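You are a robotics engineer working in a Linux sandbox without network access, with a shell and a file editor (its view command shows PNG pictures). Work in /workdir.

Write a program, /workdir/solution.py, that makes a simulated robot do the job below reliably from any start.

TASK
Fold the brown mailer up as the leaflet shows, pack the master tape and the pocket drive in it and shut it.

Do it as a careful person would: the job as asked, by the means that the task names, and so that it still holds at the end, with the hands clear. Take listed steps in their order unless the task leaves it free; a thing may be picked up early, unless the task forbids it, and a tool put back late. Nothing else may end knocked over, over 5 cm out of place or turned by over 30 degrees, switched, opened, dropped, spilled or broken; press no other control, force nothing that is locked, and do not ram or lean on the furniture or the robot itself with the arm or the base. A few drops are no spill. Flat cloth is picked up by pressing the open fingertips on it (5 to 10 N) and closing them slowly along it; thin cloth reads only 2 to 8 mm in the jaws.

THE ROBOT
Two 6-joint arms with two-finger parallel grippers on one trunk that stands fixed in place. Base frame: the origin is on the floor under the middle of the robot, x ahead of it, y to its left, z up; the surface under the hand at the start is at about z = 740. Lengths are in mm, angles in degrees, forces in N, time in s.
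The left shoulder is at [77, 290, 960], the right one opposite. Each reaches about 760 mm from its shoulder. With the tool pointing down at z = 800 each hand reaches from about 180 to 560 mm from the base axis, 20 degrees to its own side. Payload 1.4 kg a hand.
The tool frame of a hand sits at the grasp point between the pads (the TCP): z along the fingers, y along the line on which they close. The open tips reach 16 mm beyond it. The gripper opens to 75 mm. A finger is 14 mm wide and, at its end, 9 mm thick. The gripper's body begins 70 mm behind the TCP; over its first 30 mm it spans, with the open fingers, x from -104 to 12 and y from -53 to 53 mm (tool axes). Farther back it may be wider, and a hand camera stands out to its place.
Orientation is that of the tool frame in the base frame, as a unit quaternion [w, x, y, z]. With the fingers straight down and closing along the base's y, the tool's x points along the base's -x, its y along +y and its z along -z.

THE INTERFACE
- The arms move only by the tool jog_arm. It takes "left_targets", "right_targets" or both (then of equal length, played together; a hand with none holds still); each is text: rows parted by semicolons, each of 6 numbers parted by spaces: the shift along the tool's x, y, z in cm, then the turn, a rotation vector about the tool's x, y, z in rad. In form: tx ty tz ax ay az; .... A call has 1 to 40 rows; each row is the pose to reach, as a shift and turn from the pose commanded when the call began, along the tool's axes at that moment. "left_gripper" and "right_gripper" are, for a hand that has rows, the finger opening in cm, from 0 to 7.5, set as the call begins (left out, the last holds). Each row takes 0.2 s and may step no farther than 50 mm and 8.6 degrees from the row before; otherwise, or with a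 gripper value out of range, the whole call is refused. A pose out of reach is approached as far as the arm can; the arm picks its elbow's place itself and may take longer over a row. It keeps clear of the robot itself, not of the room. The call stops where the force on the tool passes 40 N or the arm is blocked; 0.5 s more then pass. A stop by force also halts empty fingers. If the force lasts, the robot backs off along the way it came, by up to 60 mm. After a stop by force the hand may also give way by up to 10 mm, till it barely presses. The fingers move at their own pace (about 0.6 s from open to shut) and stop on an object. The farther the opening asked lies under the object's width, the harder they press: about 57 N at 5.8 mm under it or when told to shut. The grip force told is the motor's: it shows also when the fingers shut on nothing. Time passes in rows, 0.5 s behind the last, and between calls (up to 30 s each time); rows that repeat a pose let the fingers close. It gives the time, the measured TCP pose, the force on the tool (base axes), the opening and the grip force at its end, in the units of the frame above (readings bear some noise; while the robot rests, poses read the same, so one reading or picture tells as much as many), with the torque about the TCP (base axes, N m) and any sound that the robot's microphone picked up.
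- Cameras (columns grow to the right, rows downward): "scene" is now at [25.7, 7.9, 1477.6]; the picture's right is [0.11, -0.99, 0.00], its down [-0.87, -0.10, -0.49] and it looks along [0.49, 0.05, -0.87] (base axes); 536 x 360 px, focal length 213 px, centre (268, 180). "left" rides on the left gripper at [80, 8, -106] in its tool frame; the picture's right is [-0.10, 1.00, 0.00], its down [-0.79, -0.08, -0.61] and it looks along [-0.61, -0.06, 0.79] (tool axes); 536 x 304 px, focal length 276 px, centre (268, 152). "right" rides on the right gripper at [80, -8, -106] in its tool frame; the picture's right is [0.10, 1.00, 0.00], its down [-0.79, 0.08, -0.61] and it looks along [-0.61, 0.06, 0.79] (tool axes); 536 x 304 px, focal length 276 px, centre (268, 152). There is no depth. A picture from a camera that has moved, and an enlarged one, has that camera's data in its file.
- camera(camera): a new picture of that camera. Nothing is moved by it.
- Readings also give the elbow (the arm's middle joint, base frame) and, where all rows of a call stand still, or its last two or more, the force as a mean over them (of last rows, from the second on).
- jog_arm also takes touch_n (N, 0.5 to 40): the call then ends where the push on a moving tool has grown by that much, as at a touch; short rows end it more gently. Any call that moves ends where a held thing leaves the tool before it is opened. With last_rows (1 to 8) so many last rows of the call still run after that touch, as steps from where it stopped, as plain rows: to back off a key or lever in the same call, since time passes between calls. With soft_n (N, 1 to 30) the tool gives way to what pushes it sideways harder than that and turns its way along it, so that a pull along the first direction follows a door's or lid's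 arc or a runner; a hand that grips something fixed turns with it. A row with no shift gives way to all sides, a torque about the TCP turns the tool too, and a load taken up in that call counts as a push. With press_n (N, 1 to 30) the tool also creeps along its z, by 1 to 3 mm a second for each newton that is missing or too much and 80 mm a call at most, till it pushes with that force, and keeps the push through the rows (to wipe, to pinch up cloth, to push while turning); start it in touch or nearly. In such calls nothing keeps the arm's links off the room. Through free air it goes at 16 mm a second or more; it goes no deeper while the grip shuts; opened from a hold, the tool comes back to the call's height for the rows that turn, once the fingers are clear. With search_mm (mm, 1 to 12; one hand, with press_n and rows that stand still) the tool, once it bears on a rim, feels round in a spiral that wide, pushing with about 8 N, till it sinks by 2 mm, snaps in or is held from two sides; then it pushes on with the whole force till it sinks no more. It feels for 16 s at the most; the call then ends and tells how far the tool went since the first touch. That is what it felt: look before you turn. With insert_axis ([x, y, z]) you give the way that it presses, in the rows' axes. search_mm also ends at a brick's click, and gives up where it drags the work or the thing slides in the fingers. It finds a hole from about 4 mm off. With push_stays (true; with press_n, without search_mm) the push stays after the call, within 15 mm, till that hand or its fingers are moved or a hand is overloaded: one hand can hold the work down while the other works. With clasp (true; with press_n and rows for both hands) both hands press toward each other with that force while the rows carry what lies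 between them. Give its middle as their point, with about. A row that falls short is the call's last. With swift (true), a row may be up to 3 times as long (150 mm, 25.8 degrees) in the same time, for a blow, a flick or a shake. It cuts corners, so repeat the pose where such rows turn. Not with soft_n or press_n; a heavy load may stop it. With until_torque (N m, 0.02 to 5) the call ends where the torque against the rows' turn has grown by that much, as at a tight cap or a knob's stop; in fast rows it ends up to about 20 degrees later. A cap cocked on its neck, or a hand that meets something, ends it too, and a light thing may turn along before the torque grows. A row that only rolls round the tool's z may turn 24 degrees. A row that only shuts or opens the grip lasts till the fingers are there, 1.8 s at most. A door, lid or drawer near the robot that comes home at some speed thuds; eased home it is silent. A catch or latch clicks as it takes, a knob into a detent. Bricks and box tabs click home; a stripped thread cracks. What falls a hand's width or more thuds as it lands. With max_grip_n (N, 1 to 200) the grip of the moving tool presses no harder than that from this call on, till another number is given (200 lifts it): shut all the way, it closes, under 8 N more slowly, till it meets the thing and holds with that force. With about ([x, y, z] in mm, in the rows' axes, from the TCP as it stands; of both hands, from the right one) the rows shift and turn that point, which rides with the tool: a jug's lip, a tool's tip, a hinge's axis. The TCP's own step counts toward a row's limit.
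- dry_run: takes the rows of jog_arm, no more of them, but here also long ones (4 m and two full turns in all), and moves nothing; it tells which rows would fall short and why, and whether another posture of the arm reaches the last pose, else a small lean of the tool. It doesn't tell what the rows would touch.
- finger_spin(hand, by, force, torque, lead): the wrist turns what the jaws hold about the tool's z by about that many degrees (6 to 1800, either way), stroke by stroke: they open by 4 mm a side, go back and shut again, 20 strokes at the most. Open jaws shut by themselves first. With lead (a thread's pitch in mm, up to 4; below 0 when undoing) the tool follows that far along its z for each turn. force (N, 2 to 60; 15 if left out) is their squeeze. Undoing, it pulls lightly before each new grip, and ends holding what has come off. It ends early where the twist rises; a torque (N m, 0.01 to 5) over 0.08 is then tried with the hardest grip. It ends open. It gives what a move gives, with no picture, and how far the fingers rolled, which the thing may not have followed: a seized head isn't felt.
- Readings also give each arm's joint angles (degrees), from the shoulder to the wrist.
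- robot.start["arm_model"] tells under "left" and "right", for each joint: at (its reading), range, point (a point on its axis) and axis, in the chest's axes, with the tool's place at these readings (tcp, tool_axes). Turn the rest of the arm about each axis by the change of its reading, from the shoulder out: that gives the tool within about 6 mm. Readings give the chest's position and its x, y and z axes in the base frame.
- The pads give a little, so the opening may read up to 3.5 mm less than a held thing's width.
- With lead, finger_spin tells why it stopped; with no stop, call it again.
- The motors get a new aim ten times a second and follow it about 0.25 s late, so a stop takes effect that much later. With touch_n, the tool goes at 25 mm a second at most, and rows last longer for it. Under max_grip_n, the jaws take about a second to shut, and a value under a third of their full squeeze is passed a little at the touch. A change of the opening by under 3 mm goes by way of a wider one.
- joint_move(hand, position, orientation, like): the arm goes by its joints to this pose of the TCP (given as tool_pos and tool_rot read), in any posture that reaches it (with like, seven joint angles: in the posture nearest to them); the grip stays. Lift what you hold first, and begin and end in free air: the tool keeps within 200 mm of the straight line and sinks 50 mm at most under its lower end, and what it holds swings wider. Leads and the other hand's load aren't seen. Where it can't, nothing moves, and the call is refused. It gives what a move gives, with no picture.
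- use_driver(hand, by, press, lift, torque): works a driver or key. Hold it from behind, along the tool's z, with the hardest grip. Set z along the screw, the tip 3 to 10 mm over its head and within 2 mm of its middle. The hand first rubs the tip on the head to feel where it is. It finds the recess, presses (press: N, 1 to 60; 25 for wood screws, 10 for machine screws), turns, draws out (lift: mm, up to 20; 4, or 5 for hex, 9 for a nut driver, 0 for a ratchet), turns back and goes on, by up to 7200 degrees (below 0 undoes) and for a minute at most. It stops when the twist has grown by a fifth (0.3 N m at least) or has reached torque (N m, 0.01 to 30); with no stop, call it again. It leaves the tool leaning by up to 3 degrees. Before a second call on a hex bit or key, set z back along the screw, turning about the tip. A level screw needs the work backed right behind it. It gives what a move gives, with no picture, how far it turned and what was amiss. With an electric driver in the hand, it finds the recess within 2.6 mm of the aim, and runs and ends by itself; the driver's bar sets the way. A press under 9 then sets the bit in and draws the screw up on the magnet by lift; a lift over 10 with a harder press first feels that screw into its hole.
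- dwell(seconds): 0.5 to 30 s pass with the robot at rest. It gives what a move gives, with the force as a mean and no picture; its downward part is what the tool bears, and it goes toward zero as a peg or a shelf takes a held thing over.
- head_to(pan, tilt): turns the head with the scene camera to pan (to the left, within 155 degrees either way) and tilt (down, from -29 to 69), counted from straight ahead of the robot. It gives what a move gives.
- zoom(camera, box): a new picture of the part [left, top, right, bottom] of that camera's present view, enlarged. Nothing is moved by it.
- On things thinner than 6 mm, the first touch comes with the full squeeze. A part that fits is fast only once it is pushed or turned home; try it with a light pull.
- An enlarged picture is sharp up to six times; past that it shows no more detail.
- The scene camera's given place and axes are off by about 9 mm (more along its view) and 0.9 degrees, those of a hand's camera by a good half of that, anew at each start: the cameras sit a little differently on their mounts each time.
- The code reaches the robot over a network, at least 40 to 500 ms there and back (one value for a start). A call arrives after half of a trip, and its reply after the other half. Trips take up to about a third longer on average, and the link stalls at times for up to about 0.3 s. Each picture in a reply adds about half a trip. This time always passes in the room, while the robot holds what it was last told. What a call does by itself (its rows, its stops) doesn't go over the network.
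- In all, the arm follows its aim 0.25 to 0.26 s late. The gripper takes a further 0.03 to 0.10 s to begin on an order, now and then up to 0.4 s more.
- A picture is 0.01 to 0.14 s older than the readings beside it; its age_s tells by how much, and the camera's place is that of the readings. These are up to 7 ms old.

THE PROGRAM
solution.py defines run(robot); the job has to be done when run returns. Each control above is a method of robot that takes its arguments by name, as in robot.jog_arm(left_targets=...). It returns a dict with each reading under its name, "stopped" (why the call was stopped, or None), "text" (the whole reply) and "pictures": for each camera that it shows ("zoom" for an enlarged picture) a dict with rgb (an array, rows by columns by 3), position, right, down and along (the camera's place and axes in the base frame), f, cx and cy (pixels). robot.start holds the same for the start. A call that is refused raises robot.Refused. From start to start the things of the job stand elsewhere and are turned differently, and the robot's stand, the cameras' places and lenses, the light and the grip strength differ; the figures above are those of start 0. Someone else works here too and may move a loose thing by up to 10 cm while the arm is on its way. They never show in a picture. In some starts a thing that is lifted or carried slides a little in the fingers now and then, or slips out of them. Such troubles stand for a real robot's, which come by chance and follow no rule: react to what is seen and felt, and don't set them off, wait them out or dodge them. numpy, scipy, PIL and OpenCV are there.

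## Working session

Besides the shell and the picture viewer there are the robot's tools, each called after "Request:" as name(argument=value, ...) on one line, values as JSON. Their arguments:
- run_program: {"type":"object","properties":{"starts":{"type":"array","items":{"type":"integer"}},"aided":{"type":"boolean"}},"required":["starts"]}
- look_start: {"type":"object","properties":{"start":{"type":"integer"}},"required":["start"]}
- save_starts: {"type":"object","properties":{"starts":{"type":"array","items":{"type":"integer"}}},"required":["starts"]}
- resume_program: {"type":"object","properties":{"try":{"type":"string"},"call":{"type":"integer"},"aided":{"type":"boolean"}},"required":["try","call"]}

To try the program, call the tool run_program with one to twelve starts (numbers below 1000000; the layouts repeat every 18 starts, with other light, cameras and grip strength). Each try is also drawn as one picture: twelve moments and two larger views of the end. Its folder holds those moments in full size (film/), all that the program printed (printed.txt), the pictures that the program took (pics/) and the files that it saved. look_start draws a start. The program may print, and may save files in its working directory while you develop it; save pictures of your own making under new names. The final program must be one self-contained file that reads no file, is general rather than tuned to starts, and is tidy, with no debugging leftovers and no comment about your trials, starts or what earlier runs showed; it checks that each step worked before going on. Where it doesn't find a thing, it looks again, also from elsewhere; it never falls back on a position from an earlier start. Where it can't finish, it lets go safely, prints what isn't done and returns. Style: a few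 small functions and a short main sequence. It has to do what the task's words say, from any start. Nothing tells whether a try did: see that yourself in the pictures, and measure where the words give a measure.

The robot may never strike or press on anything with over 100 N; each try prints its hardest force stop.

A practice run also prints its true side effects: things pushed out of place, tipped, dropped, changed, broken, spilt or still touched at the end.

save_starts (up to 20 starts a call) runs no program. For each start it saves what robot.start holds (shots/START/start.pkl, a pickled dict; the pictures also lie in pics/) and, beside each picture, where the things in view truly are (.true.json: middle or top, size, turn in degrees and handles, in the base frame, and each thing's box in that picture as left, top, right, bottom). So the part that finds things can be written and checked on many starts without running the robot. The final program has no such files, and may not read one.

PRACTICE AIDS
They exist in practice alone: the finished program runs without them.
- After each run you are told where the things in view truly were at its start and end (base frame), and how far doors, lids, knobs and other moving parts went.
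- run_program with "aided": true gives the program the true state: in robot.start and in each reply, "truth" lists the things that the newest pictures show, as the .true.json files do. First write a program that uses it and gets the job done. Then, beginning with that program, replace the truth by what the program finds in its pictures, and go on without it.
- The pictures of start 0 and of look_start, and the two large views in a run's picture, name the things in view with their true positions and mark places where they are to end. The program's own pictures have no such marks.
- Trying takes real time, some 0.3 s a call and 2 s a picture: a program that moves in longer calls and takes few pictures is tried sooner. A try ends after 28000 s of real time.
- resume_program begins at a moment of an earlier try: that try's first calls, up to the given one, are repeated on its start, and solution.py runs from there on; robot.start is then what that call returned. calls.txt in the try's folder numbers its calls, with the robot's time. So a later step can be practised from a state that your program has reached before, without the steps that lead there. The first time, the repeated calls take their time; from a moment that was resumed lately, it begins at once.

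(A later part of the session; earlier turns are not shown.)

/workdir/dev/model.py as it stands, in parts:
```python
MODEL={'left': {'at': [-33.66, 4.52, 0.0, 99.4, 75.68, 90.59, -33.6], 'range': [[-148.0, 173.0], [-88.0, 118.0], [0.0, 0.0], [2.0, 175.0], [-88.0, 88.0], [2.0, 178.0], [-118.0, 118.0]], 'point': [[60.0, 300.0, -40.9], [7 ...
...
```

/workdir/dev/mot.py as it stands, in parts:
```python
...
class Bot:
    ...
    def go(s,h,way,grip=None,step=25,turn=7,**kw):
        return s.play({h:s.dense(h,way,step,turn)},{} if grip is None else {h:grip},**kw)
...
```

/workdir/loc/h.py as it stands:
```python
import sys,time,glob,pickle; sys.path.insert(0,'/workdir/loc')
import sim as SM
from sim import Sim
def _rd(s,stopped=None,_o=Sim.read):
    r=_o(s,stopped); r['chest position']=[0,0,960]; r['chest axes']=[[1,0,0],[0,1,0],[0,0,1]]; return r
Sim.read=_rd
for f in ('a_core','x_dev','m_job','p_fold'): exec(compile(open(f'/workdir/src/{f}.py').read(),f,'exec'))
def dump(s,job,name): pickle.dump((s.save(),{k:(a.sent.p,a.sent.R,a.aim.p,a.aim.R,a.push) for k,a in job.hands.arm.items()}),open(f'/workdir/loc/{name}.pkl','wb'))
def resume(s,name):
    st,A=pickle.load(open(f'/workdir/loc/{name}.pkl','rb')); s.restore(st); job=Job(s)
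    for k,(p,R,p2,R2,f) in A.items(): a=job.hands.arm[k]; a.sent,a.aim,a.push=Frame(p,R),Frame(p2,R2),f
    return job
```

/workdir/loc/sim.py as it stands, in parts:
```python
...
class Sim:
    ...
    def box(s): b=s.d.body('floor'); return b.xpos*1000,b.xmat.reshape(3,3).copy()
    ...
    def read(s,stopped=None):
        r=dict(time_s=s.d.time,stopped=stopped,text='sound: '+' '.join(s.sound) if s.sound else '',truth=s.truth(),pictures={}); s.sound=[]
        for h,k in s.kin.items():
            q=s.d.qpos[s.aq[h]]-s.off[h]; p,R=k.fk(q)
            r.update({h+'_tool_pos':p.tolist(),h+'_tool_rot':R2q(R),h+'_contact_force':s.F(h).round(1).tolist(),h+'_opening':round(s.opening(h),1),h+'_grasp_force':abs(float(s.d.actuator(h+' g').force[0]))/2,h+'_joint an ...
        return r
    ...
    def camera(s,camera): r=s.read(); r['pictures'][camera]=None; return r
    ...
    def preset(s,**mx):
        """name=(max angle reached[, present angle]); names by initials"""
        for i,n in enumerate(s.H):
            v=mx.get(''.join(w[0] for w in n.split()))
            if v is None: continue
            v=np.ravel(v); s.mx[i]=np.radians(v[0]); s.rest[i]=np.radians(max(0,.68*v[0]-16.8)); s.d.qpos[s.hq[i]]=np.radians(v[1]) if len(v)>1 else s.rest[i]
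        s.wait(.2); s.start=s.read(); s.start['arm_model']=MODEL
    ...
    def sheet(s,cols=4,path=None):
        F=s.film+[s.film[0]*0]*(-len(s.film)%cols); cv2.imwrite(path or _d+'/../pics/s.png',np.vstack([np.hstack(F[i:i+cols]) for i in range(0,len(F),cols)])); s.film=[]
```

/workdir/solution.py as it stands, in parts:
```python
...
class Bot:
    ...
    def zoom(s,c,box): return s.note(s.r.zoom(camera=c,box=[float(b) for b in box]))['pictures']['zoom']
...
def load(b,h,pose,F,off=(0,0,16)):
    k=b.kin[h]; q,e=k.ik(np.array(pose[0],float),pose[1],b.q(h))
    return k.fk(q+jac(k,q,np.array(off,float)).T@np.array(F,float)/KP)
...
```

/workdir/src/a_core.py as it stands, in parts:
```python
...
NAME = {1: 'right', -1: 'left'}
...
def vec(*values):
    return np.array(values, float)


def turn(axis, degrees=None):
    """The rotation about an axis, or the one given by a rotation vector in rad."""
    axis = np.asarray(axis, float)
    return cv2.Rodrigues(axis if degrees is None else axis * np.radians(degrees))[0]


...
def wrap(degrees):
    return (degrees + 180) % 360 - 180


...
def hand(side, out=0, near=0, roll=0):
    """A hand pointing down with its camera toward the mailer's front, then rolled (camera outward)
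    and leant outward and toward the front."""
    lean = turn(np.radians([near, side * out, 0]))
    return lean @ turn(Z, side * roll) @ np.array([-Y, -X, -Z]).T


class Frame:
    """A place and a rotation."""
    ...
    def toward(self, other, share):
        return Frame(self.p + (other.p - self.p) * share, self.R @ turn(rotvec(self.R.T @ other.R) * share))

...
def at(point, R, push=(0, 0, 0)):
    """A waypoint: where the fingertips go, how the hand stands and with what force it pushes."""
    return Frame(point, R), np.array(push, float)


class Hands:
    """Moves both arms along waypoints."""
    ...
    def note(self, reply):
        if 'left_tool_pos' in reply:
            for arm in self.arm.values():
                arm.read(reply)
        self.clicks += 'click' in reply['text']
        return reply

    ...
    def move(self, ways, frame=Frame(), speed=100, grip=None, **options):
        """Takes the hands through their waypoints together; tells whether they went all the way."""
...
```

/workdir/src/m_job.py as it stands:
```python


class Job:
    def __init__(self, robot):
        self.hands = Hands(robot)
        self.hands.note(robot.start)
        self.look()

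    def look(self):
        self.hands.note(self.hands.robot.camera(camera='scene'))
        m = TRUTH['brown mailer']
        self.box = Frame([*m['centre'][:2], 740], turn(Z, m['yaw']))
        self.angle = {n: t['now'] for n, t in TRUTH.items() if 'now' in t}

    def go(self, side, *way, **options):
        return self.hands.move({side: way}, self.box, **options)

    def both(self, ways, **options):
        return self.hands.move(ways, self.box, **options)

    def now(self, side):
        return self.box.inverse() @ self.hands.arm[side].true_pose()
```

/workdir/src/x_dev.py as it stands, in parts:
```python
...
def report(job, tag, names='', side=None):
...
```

View /workdir/pics/s.png

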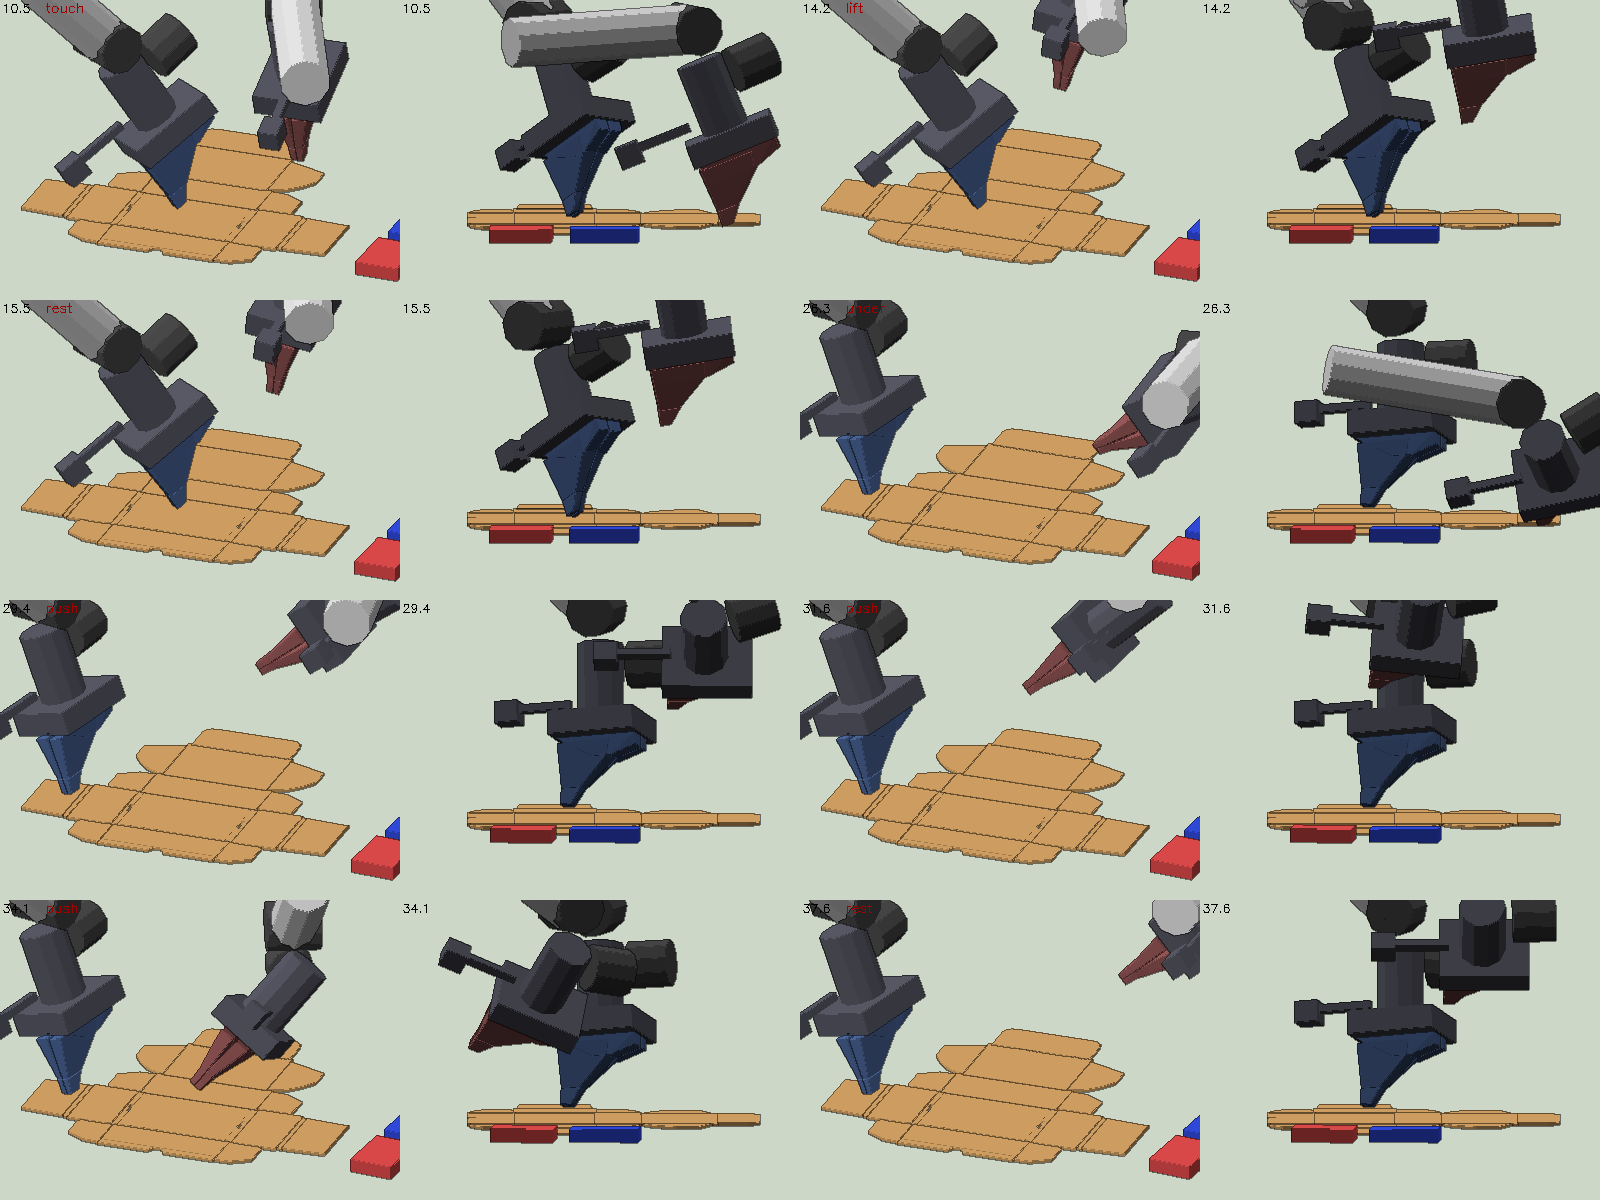

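```bash
cd /workdir; cat > src/p_fold.py <<'E'


def hold(job, side, point, R, force=26):
    """Presses the shut fingers on the card."""
    point = vec(*point, 5)
    job.go(side, at(point + 80 * Z, R), at(point + 15 * Z, R), speed=150, grip=0)
    job.go(side, at(point, R, -3 * Z), speed=50)
    job.go(side, at(job.now(side).p, R, -force * Z))


def lift_off(job, side, height=90, shift=(0, 0, 0)):
    now = job.now(side)
    job.go(side, at(now.p, now.R), at(now.p + height * Z + shift, now.R), speed=150)


class Flap:
    """A wall that lies flat, and the point of its edge by which a hand raises it."""

    def __init__(self, name, side, R, pivot, edge, lift, squeeze):
        self.name, self.side, self.R, self.lift, self.squeeze = name, side, R, lift, squeeze
        self.pivot = vec(*pivot, 1.5)
        self.radius = np.linalg.norm(vec(*edge, 1.5) - self.pivot)
        self.out = (vec(*edge, 1.5) - self.pivot) / self.radius

    def along(self, angle):
        return self.out * cos(angle) + Z * sin(angle)

    def normal(self, angle):
        return Z * cos(angle) - self.out * sin(angle)

    def edge(self, angle):
        return self.pivot + self.radius * self.along(angle)

    def behind(self, angle, overlap):
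        """Where the fingertips are when they lie against the flap, so far below its edge."""
        return self.edge(angle) - overlap * self.along(max(angle, 90)) + 10 * self.out


def break_crease(job, flap, top=65):
    """Pushes the shut fingers against the edge of a flat wall and lifts it by friction."""
    side, R, edge, out = flap.side, flap.R, flap.edge(0) + 1.5 * Z, flap.out
    job.go(side, at(edge + 24 * out + 60 * Z, R), at(edge + 24 * out + 10 * Z, R), speed=150, grip=0)
    job.go(side, at(edge + 22 * out, R, -4 * Z), at(edge + 7 * out, R, -2 * out - 2 * Z),
           at(edge + 7 * out, R, -flap.squeeze * out - 2 * Z), speed=50)
    report(job, 'touch', ini(flap.name), side)
    offset = job.now(side).p - flap.edge(0)
    way = [at(flap.edge(a) + offset, R, flap.lift * min(1, a / 6) * flap.normal(a)
              - flap.squeeze * np.interp(a, [25, 75], [1, .1]) * flap.along(a)) for a in (3, 8, *range(15, top + 1, 10))]
    job.go(side, *way, speed=flap.radius * .7)
    report(job, 'lift', ini(flap.name) + ' l rlw', side)
    job.go(side, at(job.now(side).p, R), at(flap.edge(30) + offset + 10 * out + 10 * Z, R), at(flap.edge(20) + offset + 20 * out, R))


def push_over(job, flap, start, top, overlap=18):
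    """Gets behind a wall that stands at the start angle and pushes it on to the top angle."""
    side, R = flap.side, flap.R
    first = flap.behind(start, overlap)
    job.go(side, at(first + 15 * flap.out + 25 * Z, R), at(first + 12 * flap.out, R), speed=150, grip=0)
    way = [at(flap.behind(a, overlap), R, flap.lift * (np.interp(a, [start, start + 35], [0, 1]) * flap.normal(a)
                                                      - np.interp(a, [50, 80], [.6, 0]) * flap.along(a)))
           for a in np.linspace(start, top, 13)]
    job.go(side, *way, speed=flap.radius)
    report(job, 'over', ini(flap.name) + ' l rlw rbe rfe', side)


def let_back(job, flap, top, overlap=18):
    way = [at(flap.behind(a, overlap), flap.R) for a in np.linspace(top - 10, 65, 6)]
    job.go(flap.side, *way, at(flap.behind(62, -25), flap.R), speed=150)
    report(job, 'rest', ini(flap.name) + ' l rlw rbe rfe', flap.side)


def raise_back(job):
    flap = Flap('back wall', 1, hand(1, out=36, roll=85), (92, 51.5), (92, 199), 2, 5)
    hold(job, -1, (10, 25), hand(-1, out=35, roll=70))
    break_crease(job, flap)
    lift_off(job, -1, 50)
    job.look()
    hold(job, -1, (-165, 25), hand(-1, out=20, near=0, roll=20))
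    push_over(job, flap, job.angle[flap.name], 148)
    let_back(job, flap, 148)


def raise_front(job):
    flap = Flap('front wall', 1, hand(1, out=33, roll=90), (32, -51.5), (32, -112.3), 4.2, 8)
    hold(job, -1, (-22, 0), hand(-1, out=38, roll=85))
    break_crease(job, flap)
    lift_off(job, -1, 10)
    job.look()
    hold(job, -1, (-35, 15), hand(-1, out=38, roll=85))
    push_over(job, flap, job.angle[flap.name], 145, 12)
    let_back(job, flap, 145, 12)
E
cat > loc/t1.py <<'E'
exec(open('/workdir/loc/h.py').read())
s=Sim(box=(305,0,-90),items=((430,-350,0),(540,-350,0))); s.views=[(20,25,(0,60,70),520),(90,5,(0,60,90),520)]; s.auto=1
job=Job(s); raise_back(job); F=s.film
s=Sim(box=(375,0,-90),items=((430,-350,0),(540,-350,0))); s.views=[(20,25,(0,0,70),520),(90,5,(0,0,90),520)]; s.auto=1; s.preset(bw=140); s.film=F
job=Job(s); raise_front(job); dump(s,job,'front')
s.sheet(4)
E
time python3 loc/t1.py
```

```text
touch        t=11 box [305.   -0.  741.5] -90.0/0 bw=0.0 tip [ 93.1 205.6   4.6] F [-0.5 -4.5 -3. ] op -0.0
lift         t=15 box [305.1   0.1 741.5] -90.0/0 bw=11.1 l=-0.4 rlw=-0.0 tip [ 97.1 102.5 131.9] F [-0.2  0.1 -0. ] op -0.0
over         t=28 box [287.7   4.5 741.7] -95.9/0 bw=136.7 l=8.0 rlw=7.7 rbe=-1.9 rfe=0.1 tip [ 90.1 -54.2  73. ] F [-1.1  0.7 -5.8] op -0.0 HITS left body|left lid wing 2
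rest         t=32 box [287.3   4.6 741.5] -96.0/0 bw=74.8 l=-0.1 rlw=-0.0 rbe=-0.0 rfe=-0.0 tip [ 90.4 129.3 153.7] F [ 0.6 -0.4  1.4] op -0.0
touch        t=13 box [375.   -0.  741.5] -90.0/0 fw=0.0 tip [  39.  -134.4    4.1] F [ -3.9  10.3 -10.1] op -0.0
lift         t=16 box [377.4   1.  741.5] -89.2/0 fw=0.0 l=-0.1 rlw=-0.0 tip [ 31.6 -66.9  68.5] F [ 0.8 -0.6  1.8] op -0.0
over         t=30 box [377.1   1.  741.5] -89.3/0 fw=-0.0 l=-0.6 rlw=-0.0 rbe=-0.0 rfe=-0.0 tip [ 28.5 -15.1  41.4] F [-1.8  2.8 -8.9] op -0.0 HITS left j5|tuck flap 5, left body|left lid wing 0, left body|right finger-1#2 9
rest         t=32 box [377.1   1.  741.5] -89.3/0 fw=-0.0 l=-0.6 rlw=-0.0 rbe=-0.0 rfe=-0.0 tip [ 34.  -90.2  76.4] F [ 1.3 -0.2  2.4] op -0.0 HITS left body|right finger-1#2 9
real	0m39.864s
user	0m33.212s
sys	0m0.343s
```

View /workdir/pics/s.png

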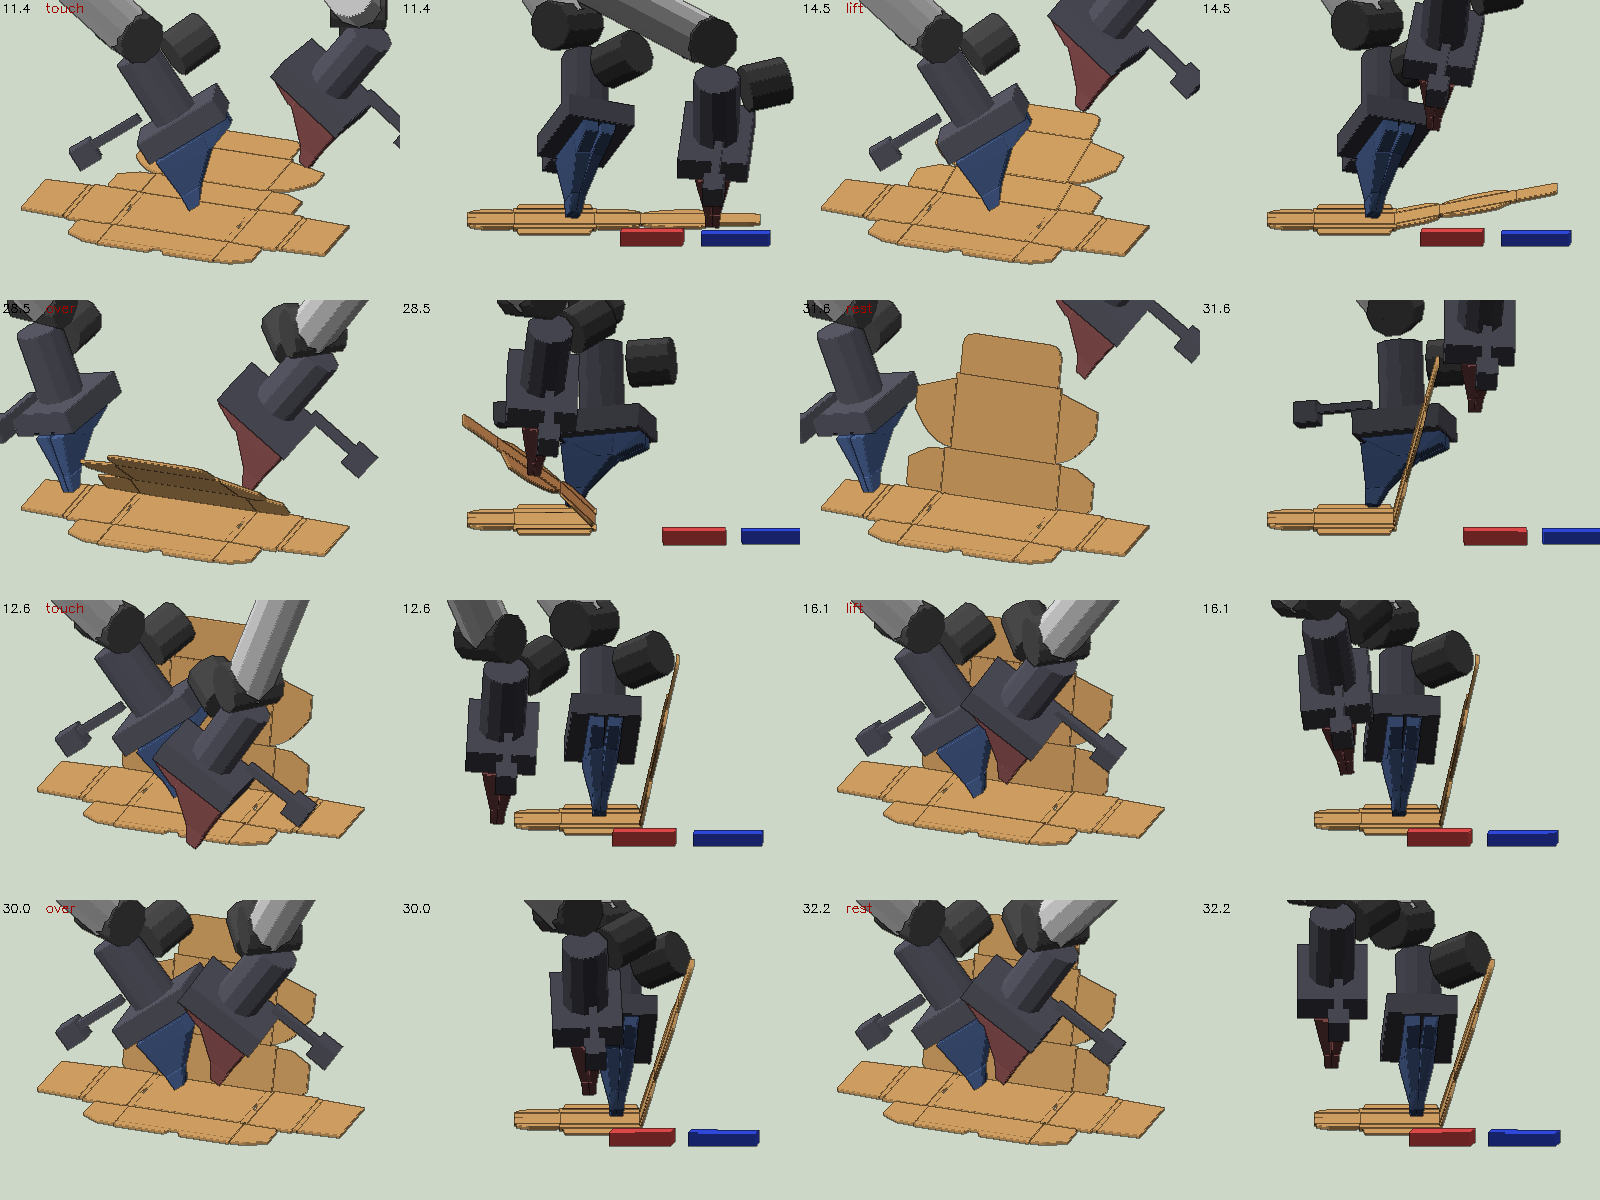

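```bash
cd /workdir; python3 - <<'E'
p='src/p_fold.py'; t=open(p).read()
a=t.index("def break_crease"); b=t.index("def push_over")
t=t[:a]+'''def break_crease(job, flap, top=65):
    """Pushes the shut fingers against the edge of a flat wall and lifts it by friction."""
    side, R, out = flap.side, flap.R, flap.out
    beside = flap.edge(0) + 14 * out + 3 * Z
    job.go(side, at(beside + 60 * Z, R), at(beside + 10 * Z, R), speed=150, grip=0)
    job.go(side, at(beside, R, -3 * Z), speed=40)
    report(job, 'down', ini(flap.name), side)
    for reach in (6, 0):
        job.go(side, at(job.now(side).p - reach * out, R, -flap.squeeze * out - 2.5 * Z), speed=30)
    report(job, 'touch', ini(flap.name), side)
    offset = job.now(side).p - flap.edge(0)
    way = [at(flap.edge(a) + offset, R, flap.lift * min(1, a / 6) * flap.normal(a) - flap.squeeze * flap.along(a))
           for a in (3, 8, *range(15, top + 1, 10))]
    job.go(side, *way, speed=flap.radius * .7)
    report(job, 'lift', ini(flap.name) + ' l rlw', side)
    job.go(side, at(job.now(side).p, R), at(flap.edge(top) + offset + 8 * Z, R), at(flap.edge(30) + offset + 15 * out + 15 * Z, R))


'''+t[b:]
t=t.replace("hold(job, -1, (-165, 25), hand(-1, out=20, near=0, roll=20))","hold(job, -1, (-172, 25), hand(-1, out=25, near=0, roll=20))").replace("148","142")
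t=t.replace("hold(job, -1, (-35, 15), hand(-1, out=38, roll=85))","hold(job, -1, (-55, 15), hand(-1, out=38, near=8, roll=85))\n    flap = Flap('front wall', 1, hand(1, out=36, near=8, roll=90), (45, -51.5), (45, -112.3), 4.2, 8)")
open(p,'w').write(t)
E
sed -i 's/s.auto=1/s.auto=0/g; s/^s.sheet.*//' loc/t1.py; time python3 loc/t1.py
```

```text
down         t=11 box [305.   -0.  741.5] -90.0/0 bw=0.0 tip [ 91.3 207.4   4.6] F [-0.5  0.7 -3.5] op -0.0
touch        t=13 box [305.    0.  741.5] -90.0/0 bw=0.0 tip [ 91.7 206.1   4.5] F [ 0.  -5.3 -2.2] op -0.0
lift         t=16 box [304.9   0.  741.5] -90.1/0 bw=61.8 l=5.5 rlw=2.6 tip [ 92.3 120.3 136.9] F [ 0.2 -3.6 -3.5] op -0.0
over         t=30 box [303.4   0.5 741.5] -90.6/0 bw=136.7 l=8.6 rlw=5.9 rbe=-1.9 rfe=0.0 tip [ 94.5 -39.7  81.8] F [-1.5 -0.7 -3.9] op -0.0
rest         t=33 box [303.1   0.5 741.5] -90.7/0 bw=74.7 l=-0.1 rlw=-0.0 rbe=-0.0 rfe=-0.0 tip [ 90.4 129.2 153.5] F [ 0.6 -0.4  1.5] op -0.0
down         t=12 box [375.   -0.  741.5] -90.0/0 fw=0.0 tip [  39.5 -128.3    3.8] F [-3.1  0.6 -7.6] op -0.0
touch        t=14 box [376.    0.2 741.5] -89.5/0 fw=-0.0 tip [  39.7 -118.9    4.5] F [-0.4  7.5 -2.5] op -0.0
lift         t=17 box [381.    1.6 741.5] -86.7/0 fw=0.0 l=-0.1 rlw=-0.0 tip [ 43.1 -42.7  63.9] F [-0.2 -0.1 -0.6] op -0.0
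STOPPED force
over         t=27 box [381.    1.6 741.5] -86.7/0 fw=0.0 l=-0.1 rlw=-0.0 rbe=-0.0 rfe=-0.0 tip [  47.6 -140.     4.9] F [0. 0. 0.] op -0.0
rest         t=30 box [380.9   1.6 741.5] -86.7/0 fw=0.0 l=-0.1 rlw=-0.0 rbe=-0.0 rfe=-0.0 tip [ 46.9 -90.7  76.6] F [ 1.6 -0.8  2.8] op -0.0
real	0m34.392s
user	0m32.070s
sys	0m0.237s
```

```bash
cd /workdir; python3 - <<'E'
p='src/p_fold.py'; t=open(p).read()
t=t.replace("""    job.go(side, at(point, R, -3 * Z), speed=50)
""","""    job.go(side, at(point - 4 * Z, R), speed=50)
""").replace("job.go(side, at(beside, R, -3 * Z), speed=40)","job.go(side, at(beside - 5 * Z, R), speed=40)")
t=t.replace("(32, -51.5), (32, -112.3)","(26, -51.5), (26, -112.3)").replace("hold(job, -1, (-22, 0), hand(-1, out=38, roll=85))\n    break_crease(job, flap)","hold(job, -1, (-8, 6), hand(-1, out=38, roll=85))\n    break_crease(job, flap, 55)")
open(p,'w').write(t)
E
sed -i 's/^job=Job(s); raise_back(job);/job=Job(s);/' loc/t1.py; time python3 loc/t1.py
```

```text
down         t=12 box [375.2  -0.3 741.5] -90.0/0 fw=-0.0 tip [  27.3 -122.6    3.8] F [-3.6  0.5 -6.7] op -0.0
touch        t=14 box [375.4  -0.2 741.5] -89.9/0 fw=-0.0 tip [  27.5 -120.     3.9] F [-0.2  8.1 -2.6] op -0.0
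lift         t=17 box [380.1  -1.2 741.5] -87.0/0 fw=39.8 l=-0.3 rlw=-0.0 tip [ 33.3 -99.4  43.8] F [2.  7.2 2.2] op -0.0
over         t=29 box [386.2  -0.8 741.5] -83.3/0 fw=10.0 l=-0.1 rlw=-0.0 rbe=-0.0 rfe=-0.0 tip [ 50.9 -14.3  27. ] F [-0.4 -0.  -0.8] op -0.0
rest         t=31 box [386.2  -0.8 741.5] -83.3/0 fw=10.0 l=-0.1 rlw=-0.0 rbe=-0.0 rfe=-0.0 tip [ 47.  -90.5  76.6] F [ 1.7 -0.7  2.9] op -0.0
real	0m15.626s
user	0m14.963s
sys	0m0.234s
```

```bash
cd /workdir; cat > src/o_place.py <<'E'


MIDDLE = vec(0, 45, 0)  # the flat blank lies within 230 mm of this point


def square_on(job, x, y=0.):
    """The mailer's frame with its lid away from the robot."""
    return Frame((x, y, job.box.p[2]), turn(Z, -90))


def drag(job, goal, spots, stance, force=7):
    """Presses fingertips on the card at the spots (by side) and slides it to the goal."""
    start, half = job.box, turn(Z, wrap(goal.yaw - job.box.yaw) / 2)
    R = {side: (start.R @ half).T @ square_on(job, 0).R @ stance[side] for side in spots}
    job.both({side: [at(spots[side] + 70 * Z, R[side]), at(spots[side] + 15 * Z, R[side])] for side in spots}, speed=150, grip=0)
    job.both({side: [at(spots[side] + Z, R[side])] for side in spots}, speed=50)
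    tips = {side: job.now(side).p for side in spots}
    pivot = np.mean(list(tips.values()), axis=0)
    ways = {side: [] for side in spots}
    for share in np.linspace(0, 1, 9):
        pose = Frame((0, 0, 0), start.toward(goal, share).R)
        pose.p = start(pivot) + share * (goal(pivot) - start(pivot)) - pose(pivot)
        for side in spots:
            ways[side].append(at(pose(tips[side]), pose.R @ R[side], -force * Z))
    job.hands.move(ways, speed=80)
    report(job, 'dragged', '', 1 if 1 in spots else -1)
    job.box = goal
    job.both({side: [at(job.now(side).p, R[side]), at(job.now(side).p + 70 * Z, R[side])] for side in spots}, speed=150)
    job.look()
    report(job, 'off', '')


def place_blank(job, goal):
    for _ in range(7):
        twist = wrap(goal.yaw - job.box.yaw)
        if abs(twist) < 4 and np.linalg.norm(goal.p - job.box.p) < 9:
            return
        step = Frame((0, 0, 0), turn(Z, job.box.yaw + np.clip(twist, -50, 50)))
        step.p = goal(MIDDLE) - step(MIDDLE)
        across = (job.box.R @ turn(Z, np.clip(twist, -50, 50) / 2)).T @ -Y
        drag(job, step, {side: MIDDLE + side * 62 * across for side in NAME}, {side: hand(side, out=32, roll=70) for side in NAME})
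E
sed -i "s/'m_job','p_fold'/'m_job','o_place','p_fold'/" loc/h.py
cat > dev/mk.sh <<'E'
#!/bin/bash
# usage: dev/mk.sh main.py   (development build with truth helpers)
cd /workdir; (cat src/a_core.py dev/model.py src/x_dev.py src/m_job.py src/o_place.py src/p_*.py "$@") > solution.py
E
chmod +x dev/mk.sh
cat >> src/x_dev.py <<'E'
_hinit = Hands.__init__
def _dev_init(self, robot):
    robot.start.setdefault('arm_model', MODEL)
    robot.start.setdefault('chest position', [0, 0, 960]); robot.start.setdefault('chest axes', np.eye(3))
    _hinit(self, robot)
Hands.__init__ = _dev_init
def shot(job, point=(0, 0, 30), rad=150):
    r = job.hands.robot
    if hasattr(r, 'snap'): return
    pic = job.scene; d = job.box(point) - pic['position']; z = d @ pic['along']
    u = pic['cx'] + pic['f'] * (d @ pic['right']) / z; v = pic['cy'] + pic['f'] * (d @ pic['down']) / z
    h = rad * pic['f'] / z; w = h * 536 / 360; u = np.clip(u, w, 536 - w); v = np.clip(v, h, 360 - h)
    job.hands.note(r.zoom(camera='scene', box=[float(b) for b in (u - w, v - h, u + w, v + h)]))
def hshot(job, side):
    if not hasattr(job.hands.robot, 'snap'): job.hands.note(job.hands.robot.camera(camera=NAME[side]))
E
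python3 - <<'E'
p='/workdir/src/m_job.py'; t=open(p).read()
t=t.replace("self.hands.note(self.hands.robot.camera(camera='scene'))","self.scene = self.hands.note(self.hands.robot.camera(camera='scene'))['pictures']['scene']")
open(p,'w').write(t)
p='/workdir/loc/h.py'; t=open(p).read()
t=t.replace("for f in (","MODEL=SM.MODEL\nfor f in (")
open(p,'w').write(t)
E
cat > dev/m1.py <<'E'
def run(robot):
    job = Job(robot)
    place_blank(job, square_on(job, 305))
    shot(job, (0, 50, 0), 220)
    raise_back(job)
    lift_off(job, -1)
    job.look(); shot(job, (0, 0, 0), 220); report(job, 'back', 'bw l tf rlw llw rbe lbe')
    drag(job, square_on(job, 375), {s: vec(s * 62, -5, 0) for s in NAME}, {s: hand(s, out=36, near=5, roll=80) for s in NAME})
    raise_front(job)
    lift_off(job, -1)
    job.look(); shot(job, (0, 0, 0), 220); report(job, 'front', 'fw bw rfe lfe')
E
cat > loc/t2.py <<'E'
exec(open('/workdir/loc/h.py').read())
s=Sim(box=(378,2,-79.7),items=((430,-350,0),(540,-350,0)))
exec(open(sys.argv[1]).read()); run(s)
E
python3 loc/t2.py dev/m1.py; dev/mk.sh dev/m1.py; python3 -c "
import pickle;d=pickle.load(open('shots/12/start.pkl','rb'));print(d.keys(),d['chest position'],d['chest axes'])"
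```

```text
dragged      t=7 box [343.9   1.7 741.5] -87.1/0  tip [ 67.2 -22.4   7.5] F [-0.4 -2.4 -4.4] op -0.0
off          t=9 box [343.1   1.5 741.5] -87.1/0 
dragged      t=14 box [334.7   1.6 741.5] -88.6/0  tip [63.9 23.4  7.5] F [ 0.2 -2.4 -4.3] op -0.0
off          t=15 box [333.9   1.4 741.5] -88.6/0 
dragged      t=20 box [330.5   1.5 741.5] -89.2/0  tip [62.6 34.8  7.5] F [ 0.5 -2.4 -4.2] op -0.0
off          t=22 box [329.4   1.3 741.5] -89.3/0 
dragged      t=26 box [327.8   1.4 741.5] -89.6/0  tip [61.4 39.9  7.6] F [ 0.7 -2.3 -4.1] op -0.0
off          t=28 box [327.    1.4 741.5] -89.6/0 
dragged      t=33 box [326.3   1.4 741.5] -89.8/0  tip [60.6 42.4  7.6] F [ 0.8 -2.3 -4. ] op -0.0
off          t=34 box [325.5   1.4 741.5] -89.9/0 
dragged      t=39 box [325.3   1.4 741.5] -90.0/0  tip [59.9 44.2  7.6] F [ 1.  -2.2 -3.9] op -0.0
off          t=40 box [324.5   1.4 741.5] -90.0/0 
dragged      t=45 box [324.5   1.4 741.5] -90.0/0  tip [59.8 44.6  7.6] F [ 1.  -2.1 -4. ] op -0.0
off          t=47 box [323.9   1.4 741.5] -90.1/0 
down         t=54 box [323.9   1.4 741.5] -90.1/0 bw=0.0 tip [ 89.5 213.7   4.6] F [-0.6  0.3 -1.2] op -0.0 HITS left body|right body 18, left finger-1#2|right finger1#1 1, left body|right finger1#1 2
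touch        t=56 box [323.9   1.4 741.5] -90.1/0 bw=0.0 tip [ 90.6 206.5   4.5] F [-0.1 -4.7 -2.7] op -0.0
lift         t=59 box [322.    4.3 741.5] -91.5/0 bw=0.0 l=-0.0 rlw=-0.0 tip [100.2  84.8 119.8] F [ 0.   0.2 -0.2] op -0.0
over         t=76 box [321.4   4.5 741.5] -91.7/0 bw=0.0 l=0.0 rlw=0.0 rbe=0.0 rfe=-0.0 tip [ 98.8 -52.4  75.1] F [-0.3  0.3 -0.7] op -0.0
rest         t=79 box [321.4   4.5 741.5] -91.7/0 bw=0.0 l=0.0 rlw=0.0 rbe=0.0 rfe=-0.0 tip [ 90.3 129.3 154.2] F [ 0.5 -0.3  1.2] op -0.0
back         t=81 box [321.4   4.5 741.5] -91.7/0 bw=-0.0 l=0.0 tf=0.0 rlw=0.0 llw=0.0 rbe=-0.0 lbe=-0.0
dragged      t=87 box [321.4   4.4 741.5] -91.7/0  tip [62.3 -1.   8.7] F [ -0.6   5.9 -13.3] op -0.0
off          t=89 box [321.4   4.5 741.5] -91.7/0 
down         t=96 box [321.8   3.7 741.5] -91.6/0 fw=0.0 tip [  25.4 -124.5    3.8] F [-4.   0.7 -7.9] op -0.0
touch        t=98 box [322.5   4.  741.5] -91.4/0 fw=-0.0 tip [  25.9 -119.1    3.9] F [ 0.1  7.6 -2.2] op -0.0
lift         t=101 box [327.2   4.7 741.5] -88.7/0 fw=43.9 l=-0.0 rlw=-0.0 tip [ 29.4 -96.   47.1] F [2.4 7.3 1.7] op -0.0
over         t=113 box [328.9   4.9 741.5] -87.8/0 fw=133.0 l=-0.0 rlw=-0.0 rbe=0.0 rfe=0.0 tip [ 39.9 -23.9  42.4] F [ -6.2   6.4 -16.5] op -0.0
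rest         t=115 box [329.1   5.  741.5] -87.8/0 fw=73.6 l=-0.0 rlw=-0.0 rbe=0.0 rfe=-0.0 tip [ 47.1 -90.3  76.7] F [ 2.1 -0.8  3.7] op -0.0
front        t=118 box [329.1   5.  741.5] -87.8/0 fw=73.6 bw=-0.0 rfe=-0.0 lfe=-0.0
dict_keys(['stopped', 'text', 'time_s', 'left_tool_pos', 'left_tool_rot', 'left_contact_force', 'left_wrist_torque', 'left_opening', 'left_grasp_force', 'left_joint angles', 'left_elbow', 'right_tool_pos', 'right_tool_rot', 'right_contact_force', 'right_wrist_torque', 'right_opening', 'right_grasp_force', 'right_joint angles', 'right_elbow', 'chest position', 'chest axes', 'head pan, tilt', 'pictures', 'arm_model']) [0.0, -0.0, 960.0] [[1.0, 0.0, 0.0], [0.0, 1.0, 0.0], [0.0, 0.0, 1.0]]
```

```bash
cd /workdir; python3 - <<'E'
p='src/o_place.py'; t=open(p).read()
a=t.index("    ways = {side: [] for side in spots}"); b=t.index("    report(job, 'dragged'")
t=t[:a]+'''    poses = [Frame((0, 0, 0), start.toward(goal, share).R) for share in np.linspace(0, 1, 9)]
    for pose, share in zip(poses, np.linspace(0, 1, 9)):
        pose.p = start(pivot) + share * (goal(pivot) - start(pivot)) - pose(pivot)
    ways = {}
    for side in spots:
        path = np.array([pose(tips[side]) for pose in poses])
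        heading = np.gradient(path, axis=0)
        heading /= np.linalg.norm(heading, axis=1)[:, None] + .3
        ways[side] = [at(path[0], start.R @ R[side], -force * Z)]
        ways[side] += [at(p, pose.R @ R[side], force * (SLIDING * h - Z)) for p, pose, h in zip(path, poses, heading)]
    job.hands.move(ways, speed=80)
'''+t[b:]
t=t.replace("MIDDLE = vec","SLIDING = .5  # friction of card on the table\nMIDDLE = vec").replace("force=7","force=6")
t=t.replace("    job.box = goal\n","    report(job, 'dragged', '', -1)\n    job.box = goal\n")
open(p,'w').write(t)
p='src/p_fold.py'; t=open(p).read()
t=t.replace("def lift_off(",'''def stand_by(job, *sides):
    """Takes hands up and out to their own sides of the mailer."""
    ways = {}
    for side in sides:
        now = job.now(side)
        up = vec(*now.p[:2], max(now.p[2], 85))
        ways[side] = [at(now.p, now.R), at(up, now.R), at((side * 180, np.clip(up[1], -40, 0), 110), hand(side, out=25, roll=60))]
    job.both(ways, speed=200)


def lift_off(''')
t=t.replace("    lift_off(job, -1, 50)\n","    stand_by(job, -1)\n")
open(p,'w').write(t)
E
cat > dev/m1.py <<'E'
def run(robot):
    job = Job(robot)
    stand_by(job, 1, -1)
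    place_blank(job, square_on(job, 305))
    stand_by(job, 1, -1)
    shot(job, (0, 50, 0), 220)
    raise_back(job)
    job.go(1, at((180, 120, 160), job.now(1).R))
    stand_by(job, 1, -1)
    job.look(); shot(job, (0, 0, 0), 220); report(job, 'back', 'bw l tf rlw llw rbe lbe')
    drag(job, square_on(job, 375), {s: vec(s * 62, -5, 0) for s in NAME}, {s: hand(s, out=36, near=5, roll=80) for s in NAME})
    stand_by(job, 1)
    raise_front(job)
    stand_by(job, 1, -1)
    job.look(); shot(job, (0, 0, 0), 220); report(job, 'front', 'fw bw rfe lfe')
E
python3 loc/t2.py dev/m1.py; dev/mk.sh dev/m1.py
```

```text
dragged      t=9 box [332.4  -0.4 741.5] -86.4/0  tip [ 65.4 -35.4   7.8] F [-1.  -3.2 -6.3] op -0.0
dragged      t=9 box [332.4  -0.4 741.5] -86.4/0  tip [-67.4   2.2   7.7] F [ 1.1 -3.8 -6.5] op -0.0
off          t=11 box [331.9  -0.5 741.5] -86.4/0 
dragged      t=16 box [320.6  -0.4 741.5] -87.9/0  tip [62.7 19.4  7.8] F [-0.5 -3.2 -6. ] op -0.0
dragged      t=16 box [320.6  -0.4 741.5] -87.9/0  tip [-62.   32.5   7.7] F [ 1.  -3.3 -6.3] op -0.0
off          t=18 box [320.2  -0.5 741.5] -87.9/0 
dragged      t=22 box [315.7  -0.1 741.5] -88.9/0  tip [61.7 33.6  7.8] F [-0.1 -3.1 -5.7] op -0.0
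dragged      t=22 box [315.7  -0.1 741.5] -88.9/0  tip [-59.1  39.4   7.8] F [ 0.5 -3.  -5.9] op -0.0
off          t=24 box [315.4  -0.1 741.5] -88.9/0 
dragged      t=29 box [313.6   0.2 741.5] -89.4/0  tip [60.8 40.2  7.8] F [ 0.2 -3.  -5.5] op -0.0
dragged      t=29 box [313.6   0.2 741.5] -89.4/0  tip [-59.6  43.2   7.8] F [ 0.4 -2.8 -5.8] op -0.0
off          t=31 box [313.3   0.2 741.5] -89.5/0 
down         t=41 box [313.3   0.1 741.5] -89.5/0 bw=0.0 tip [ 94.6 216.    4.5] F [-1.1  0.3 -1.7] op -0.0
touch        t=43 box [313.3   0.1 741.5] -89.5/0 bw=0.0 tip [ 96.1 204.6   4.7] F [-0.1 -4.7 -2.7] op -0.0
lift         t=46 box [313.2   0.1 741.5] -89.5/0 bw=62.6 l=5.5 rlw=3.1 tip [ 96.6 117.2 136.6] F [ 0.2 -3.4 -3.5] op -0.0
over         t=61 box [311.6   0.6 741.5] -90.0/0 bw=136.6 l=8.3 rlw=5.8 rbe=-1.8 rfe=-0.0 tip [ 94.5 -39.2  82. ] F [-1.5 -0.8 -3.8] op -0.0
rest         t=64 box [311.4   0.6 741.5] -90.1/0 bw=74.7 l=-0.1 rlw=-0.0 rbe=-0.0 rfe=-0.0 tip [ 90.2 129.4 154.3] F [ 0.5 -0.3  1.2] op -0.0
back         t=69 box [311.4   0.6 741.5] -90.1/0 bw=74.7 l=-0.1 tf=-0.0 rlw=-0.0 llw=-0.0 rbe=-0.0 lbe=-0.0
dragged      t=75 box [349.4   0.2 741.5] -90.0/0  tip [67.3 46.4  7.6] F [ -2.2   5.  -10.4] op -0.0
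dragged      t=75 box [349.4   0.2 741.5] -90.0/0  tip [-66.6  45.7   7.6] F [  2.3   5.1 -10.5] op -0.0
off          t=76 box [349.5   0.2 741.5] -90.0/0 
down         t=86 box [349.8  -0.4 741.5] -90.0/0 fw=-0.0 tip [  25.5 -124.3    3.9] F [-3.4  0.8 -6.9] op -0.0
touch        t=88 box [350.1  -0.4 741.5] -89.9/0 fw=-0.0 tip [  25.9 -119.8    4. ] F [-0.   7.7 -2.3] op -0.0
lift         t=90 box [354.4  -1.  741.5] -87.4/0 fw=41.9 l=-0.1 rlw=-0.0 tip [ 30.8 -98.5  45.6] F [2.1 7.3 1.9] op -0.0
over         t=103 box [367.5   1.2 741.5] -78.9/0 fw=16.8 l=-0.1 rlw=-0.0 rbe=-0.0 rfe=-0.0 tip [ 51.1 -14.5  27.2] F [-0.5  0.1 -1. ] op -0.0
rest         t=105 box [367.5   1.2 741.5] -78.9/0 fw=16.8 l=-0.1 rlw=-0.0 rbe=-0.0 rfe=-0.0 tip [ 47.  -90.5  76.7] F [ 1.9 -0.7  3.2] op -0.0
front        t=108 box [367.5   1.2 741.5] -78.9/0 fw=16.8 bw=74.7 rfe=-0.0 lfe=-0.0
```

Request:
run_program(starts=[12], aided=true)

```text
start 12: the program crashed; ended at 12 s after 5 calls; force stops 0; side effects: mailer is still touched; mailer back is still touched; picture: runs/019_start12/film.png
truly, at the start (base frame, mm): brown mailer middle [378.0, 2.0, 741.0], turned -80.0 degrees; master tape middle [363.0, -278.0, 748.0], turned -73.0 degrees; brown mailer inside top [382.0, 3.0, 743.0], turned -80.0 degrees; pocket drive middle [552.0, -222.0, 748.0], turned 9.0 degrees; brown mailer left outer wall middle [358.0, 114.0, 741.0], turned to -0.0 degrees (shut 90.0, open 0.0); brown mailer left front ear middle [280.0, 89.0, 741.0], turned to -0.0 degrees (shut 90.0, open 0.0); brown mailer left wall top middle [352.0, 148.0, 741.0], turned to -0.0 degrees (shut 90.0, open 0.0); brown mailer left inner wall middle [346.0, 180.0, 741.0], turned to -0.0 degrees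 (shut 90.0, open 0.0); brown mailer front wall middle [298.0, -12.0, 741.0], turned to 0.0 degrees (shut 90.0, open 0.0); brown mailer left back ear middle [439.0, 117.0, 741.0], turned to 0.0 degrees (shut 90.0, open 0.0); brown mailer back wall middle [459.0, 17.0, 741.0], turned to -0.0 degrees (shut 90.0, open 0.0); brown mailer right inner wall middle [410.0, -176.0, 741.0], turned to -0.0 degrees (shut 90.0, open 0.0); brown mailer right front ear middle [317.0, -113.0, 741.0], turned to -0.0 degrees (shut 90.0, open 0.0); brown mailer right wall top middle [404.0, -143.0, 741.0], turned to -0.0 degrees (shut 90.0, open 0.0); brown mailer right outer wall middle [398.0, -110.0, 741.0], turned to -0.0 degrees (shut 90.0, open 0.0); brown mailer left lid wing middle [521.0, 124.0, 741.0], turned to 0.0 degrees (shut 90.0, open 0.0)
truly, at the end (base frame, mm): brown mailer middle [321.0, 0.0, 741.0], turned -86.0 degrees; master tape middle [363.0, -278.0, 748.0], turned -73.0 degrees; brown mailer inside top [325.0, 0.0, 743.0], turned -86.0 degrees; pocket drive middle [552.0, -222.0, 748.0], turned 9.0 degrees; brown mailer left back ear middle [394.0, 108.0, 742.0], turned to 0.4 degrees (shut 90.0, open 0.0); brown mailer right outer wall middle [330.0, -114.0, 742.0], turned to 0.0 degrees (shut 90.0, open 0.0); brown mailer left outer wall middle [313.0, 114.0, 742.0], turned to 0.0 degrees (shut 90.0, open 0.0); brown mailer right back ear middle [409.0, -96.0, 742.0], turned to 0.1 degrees (shut 90.0, open 0.0); brown mailer right wall top middle [332.0, -147.0, 742.0], turned to 0.0 degrees (shut 90.0, open 0.0); brown mailer left wall top middle [310.0, 147.0, 742.0], turned to -0.0 degrees (shut 90.0, open 0.0); brown mailer back wall middle [403.0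, 6.0, 742.0], turned to 0.0 degrees (shut 90.0, open 0.0); brown mailer right front ear middle [248.0, -108.0, 742.0], turned to 0.0 degrees (shut 90.0, open 0.0); brown mailer left inner wall middle [308.0, 180.0, 742.0], turned to -0.0 degrees (shut 90.0, open 0.0); brown mailer right inner wall middle [334.0, -180.0, 742.0], turned to 0.0 degrees (shut 90.0, open 0.0); brown mailer left lid wing middle [476.0, 106.0, 742.0], turned to 0.2 degrees (shut 90.0, open 0.0); brown mailer front wall middle [240.0, -6.0, 742.0], turned to 0.0 degrees (shut 90.0, open 0.0)
truly, parts that move: brown mailer left outer wall turns from 90 (shut) to 0 (open) degrees: -0 at the start, -0 to -0 on the way, 0 at the end; brown mailer left front ear turns from 90 (shut) to 0 (open) degrees: -0 at the start, -0 to -0 on the way, -0 at the end; brown mailer left wall top turns from 90 (shut) to 0 (open) degrees: -0 at the start, -0 to -0 on the way, -0 at the end; brown mailer left inner wall turns from 90 (shut) to 0 (open) degrees: -0 at the start, -0 to -0 on the way, -0 at the end; brown mailer front wall turns from 90 (shut) to 0 (open) degrees: 0 at the start, 0 to 0 on the way, 0 at the end; brown mailer left back ear turns from 90 (shut) to 0 (open) degrees: 0 at the start, 0 to 0.4 on the way, 0.4 at the end; brown mailer back wall turns from 90 (shut) to 0 (open) degrees: -0 at the start, -0 to -0 on the way, 0 at the end; brown mailer right inner wall turns from 90 (shut) to 0 (open) degrees: -0 at the start, -0 to -0 on the way, 0 at the end
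Traceback (most recent call last):
  File "solution.py", line 436, in run
    place_blank(job, square_on(job, 305))
    ~~~~~~~~~~~^^^^^^^^^^^^^^^^^^^^^^^^^^
  File "solution.py", line 327, in place_blank
    drag(job, step, {side: MIDDLE + side * 62 * across for side in NAME}, {side: hand(side, out=32, roll=70) for side in NAME})
    ~~~~^^^^^^^^^^^^^^^^^^^^^^^^^^^^^^^^^^^^^^^^^^^^^^^^^^^^^^^^^^^^^^^^^^^^^^^^^^^^^^^^^^^^^^^^^^^^^^^^^^^^^^^^^^^^^^^^^^^^^^^
  File "solution.py", line 311, in drag
    report(job, 'dragged', '', 1 if 1 in spots else -1)
    ~~~~~~^^^^^^^^^^^^^^^^^^^^^^^^^^^^^^^^^^^^^^^^^^^^^
  File "solution.py", line 240, in report
    if r.hits: s += ' HITS ' + ', '.join('%s|%s %.0f' % (*k, v) for k, v in r.hits.items()); r.hits = {}
                                                                            ^^^^^^^^^^^^
AttributeError: 'function' object has no attribute 'items'
```

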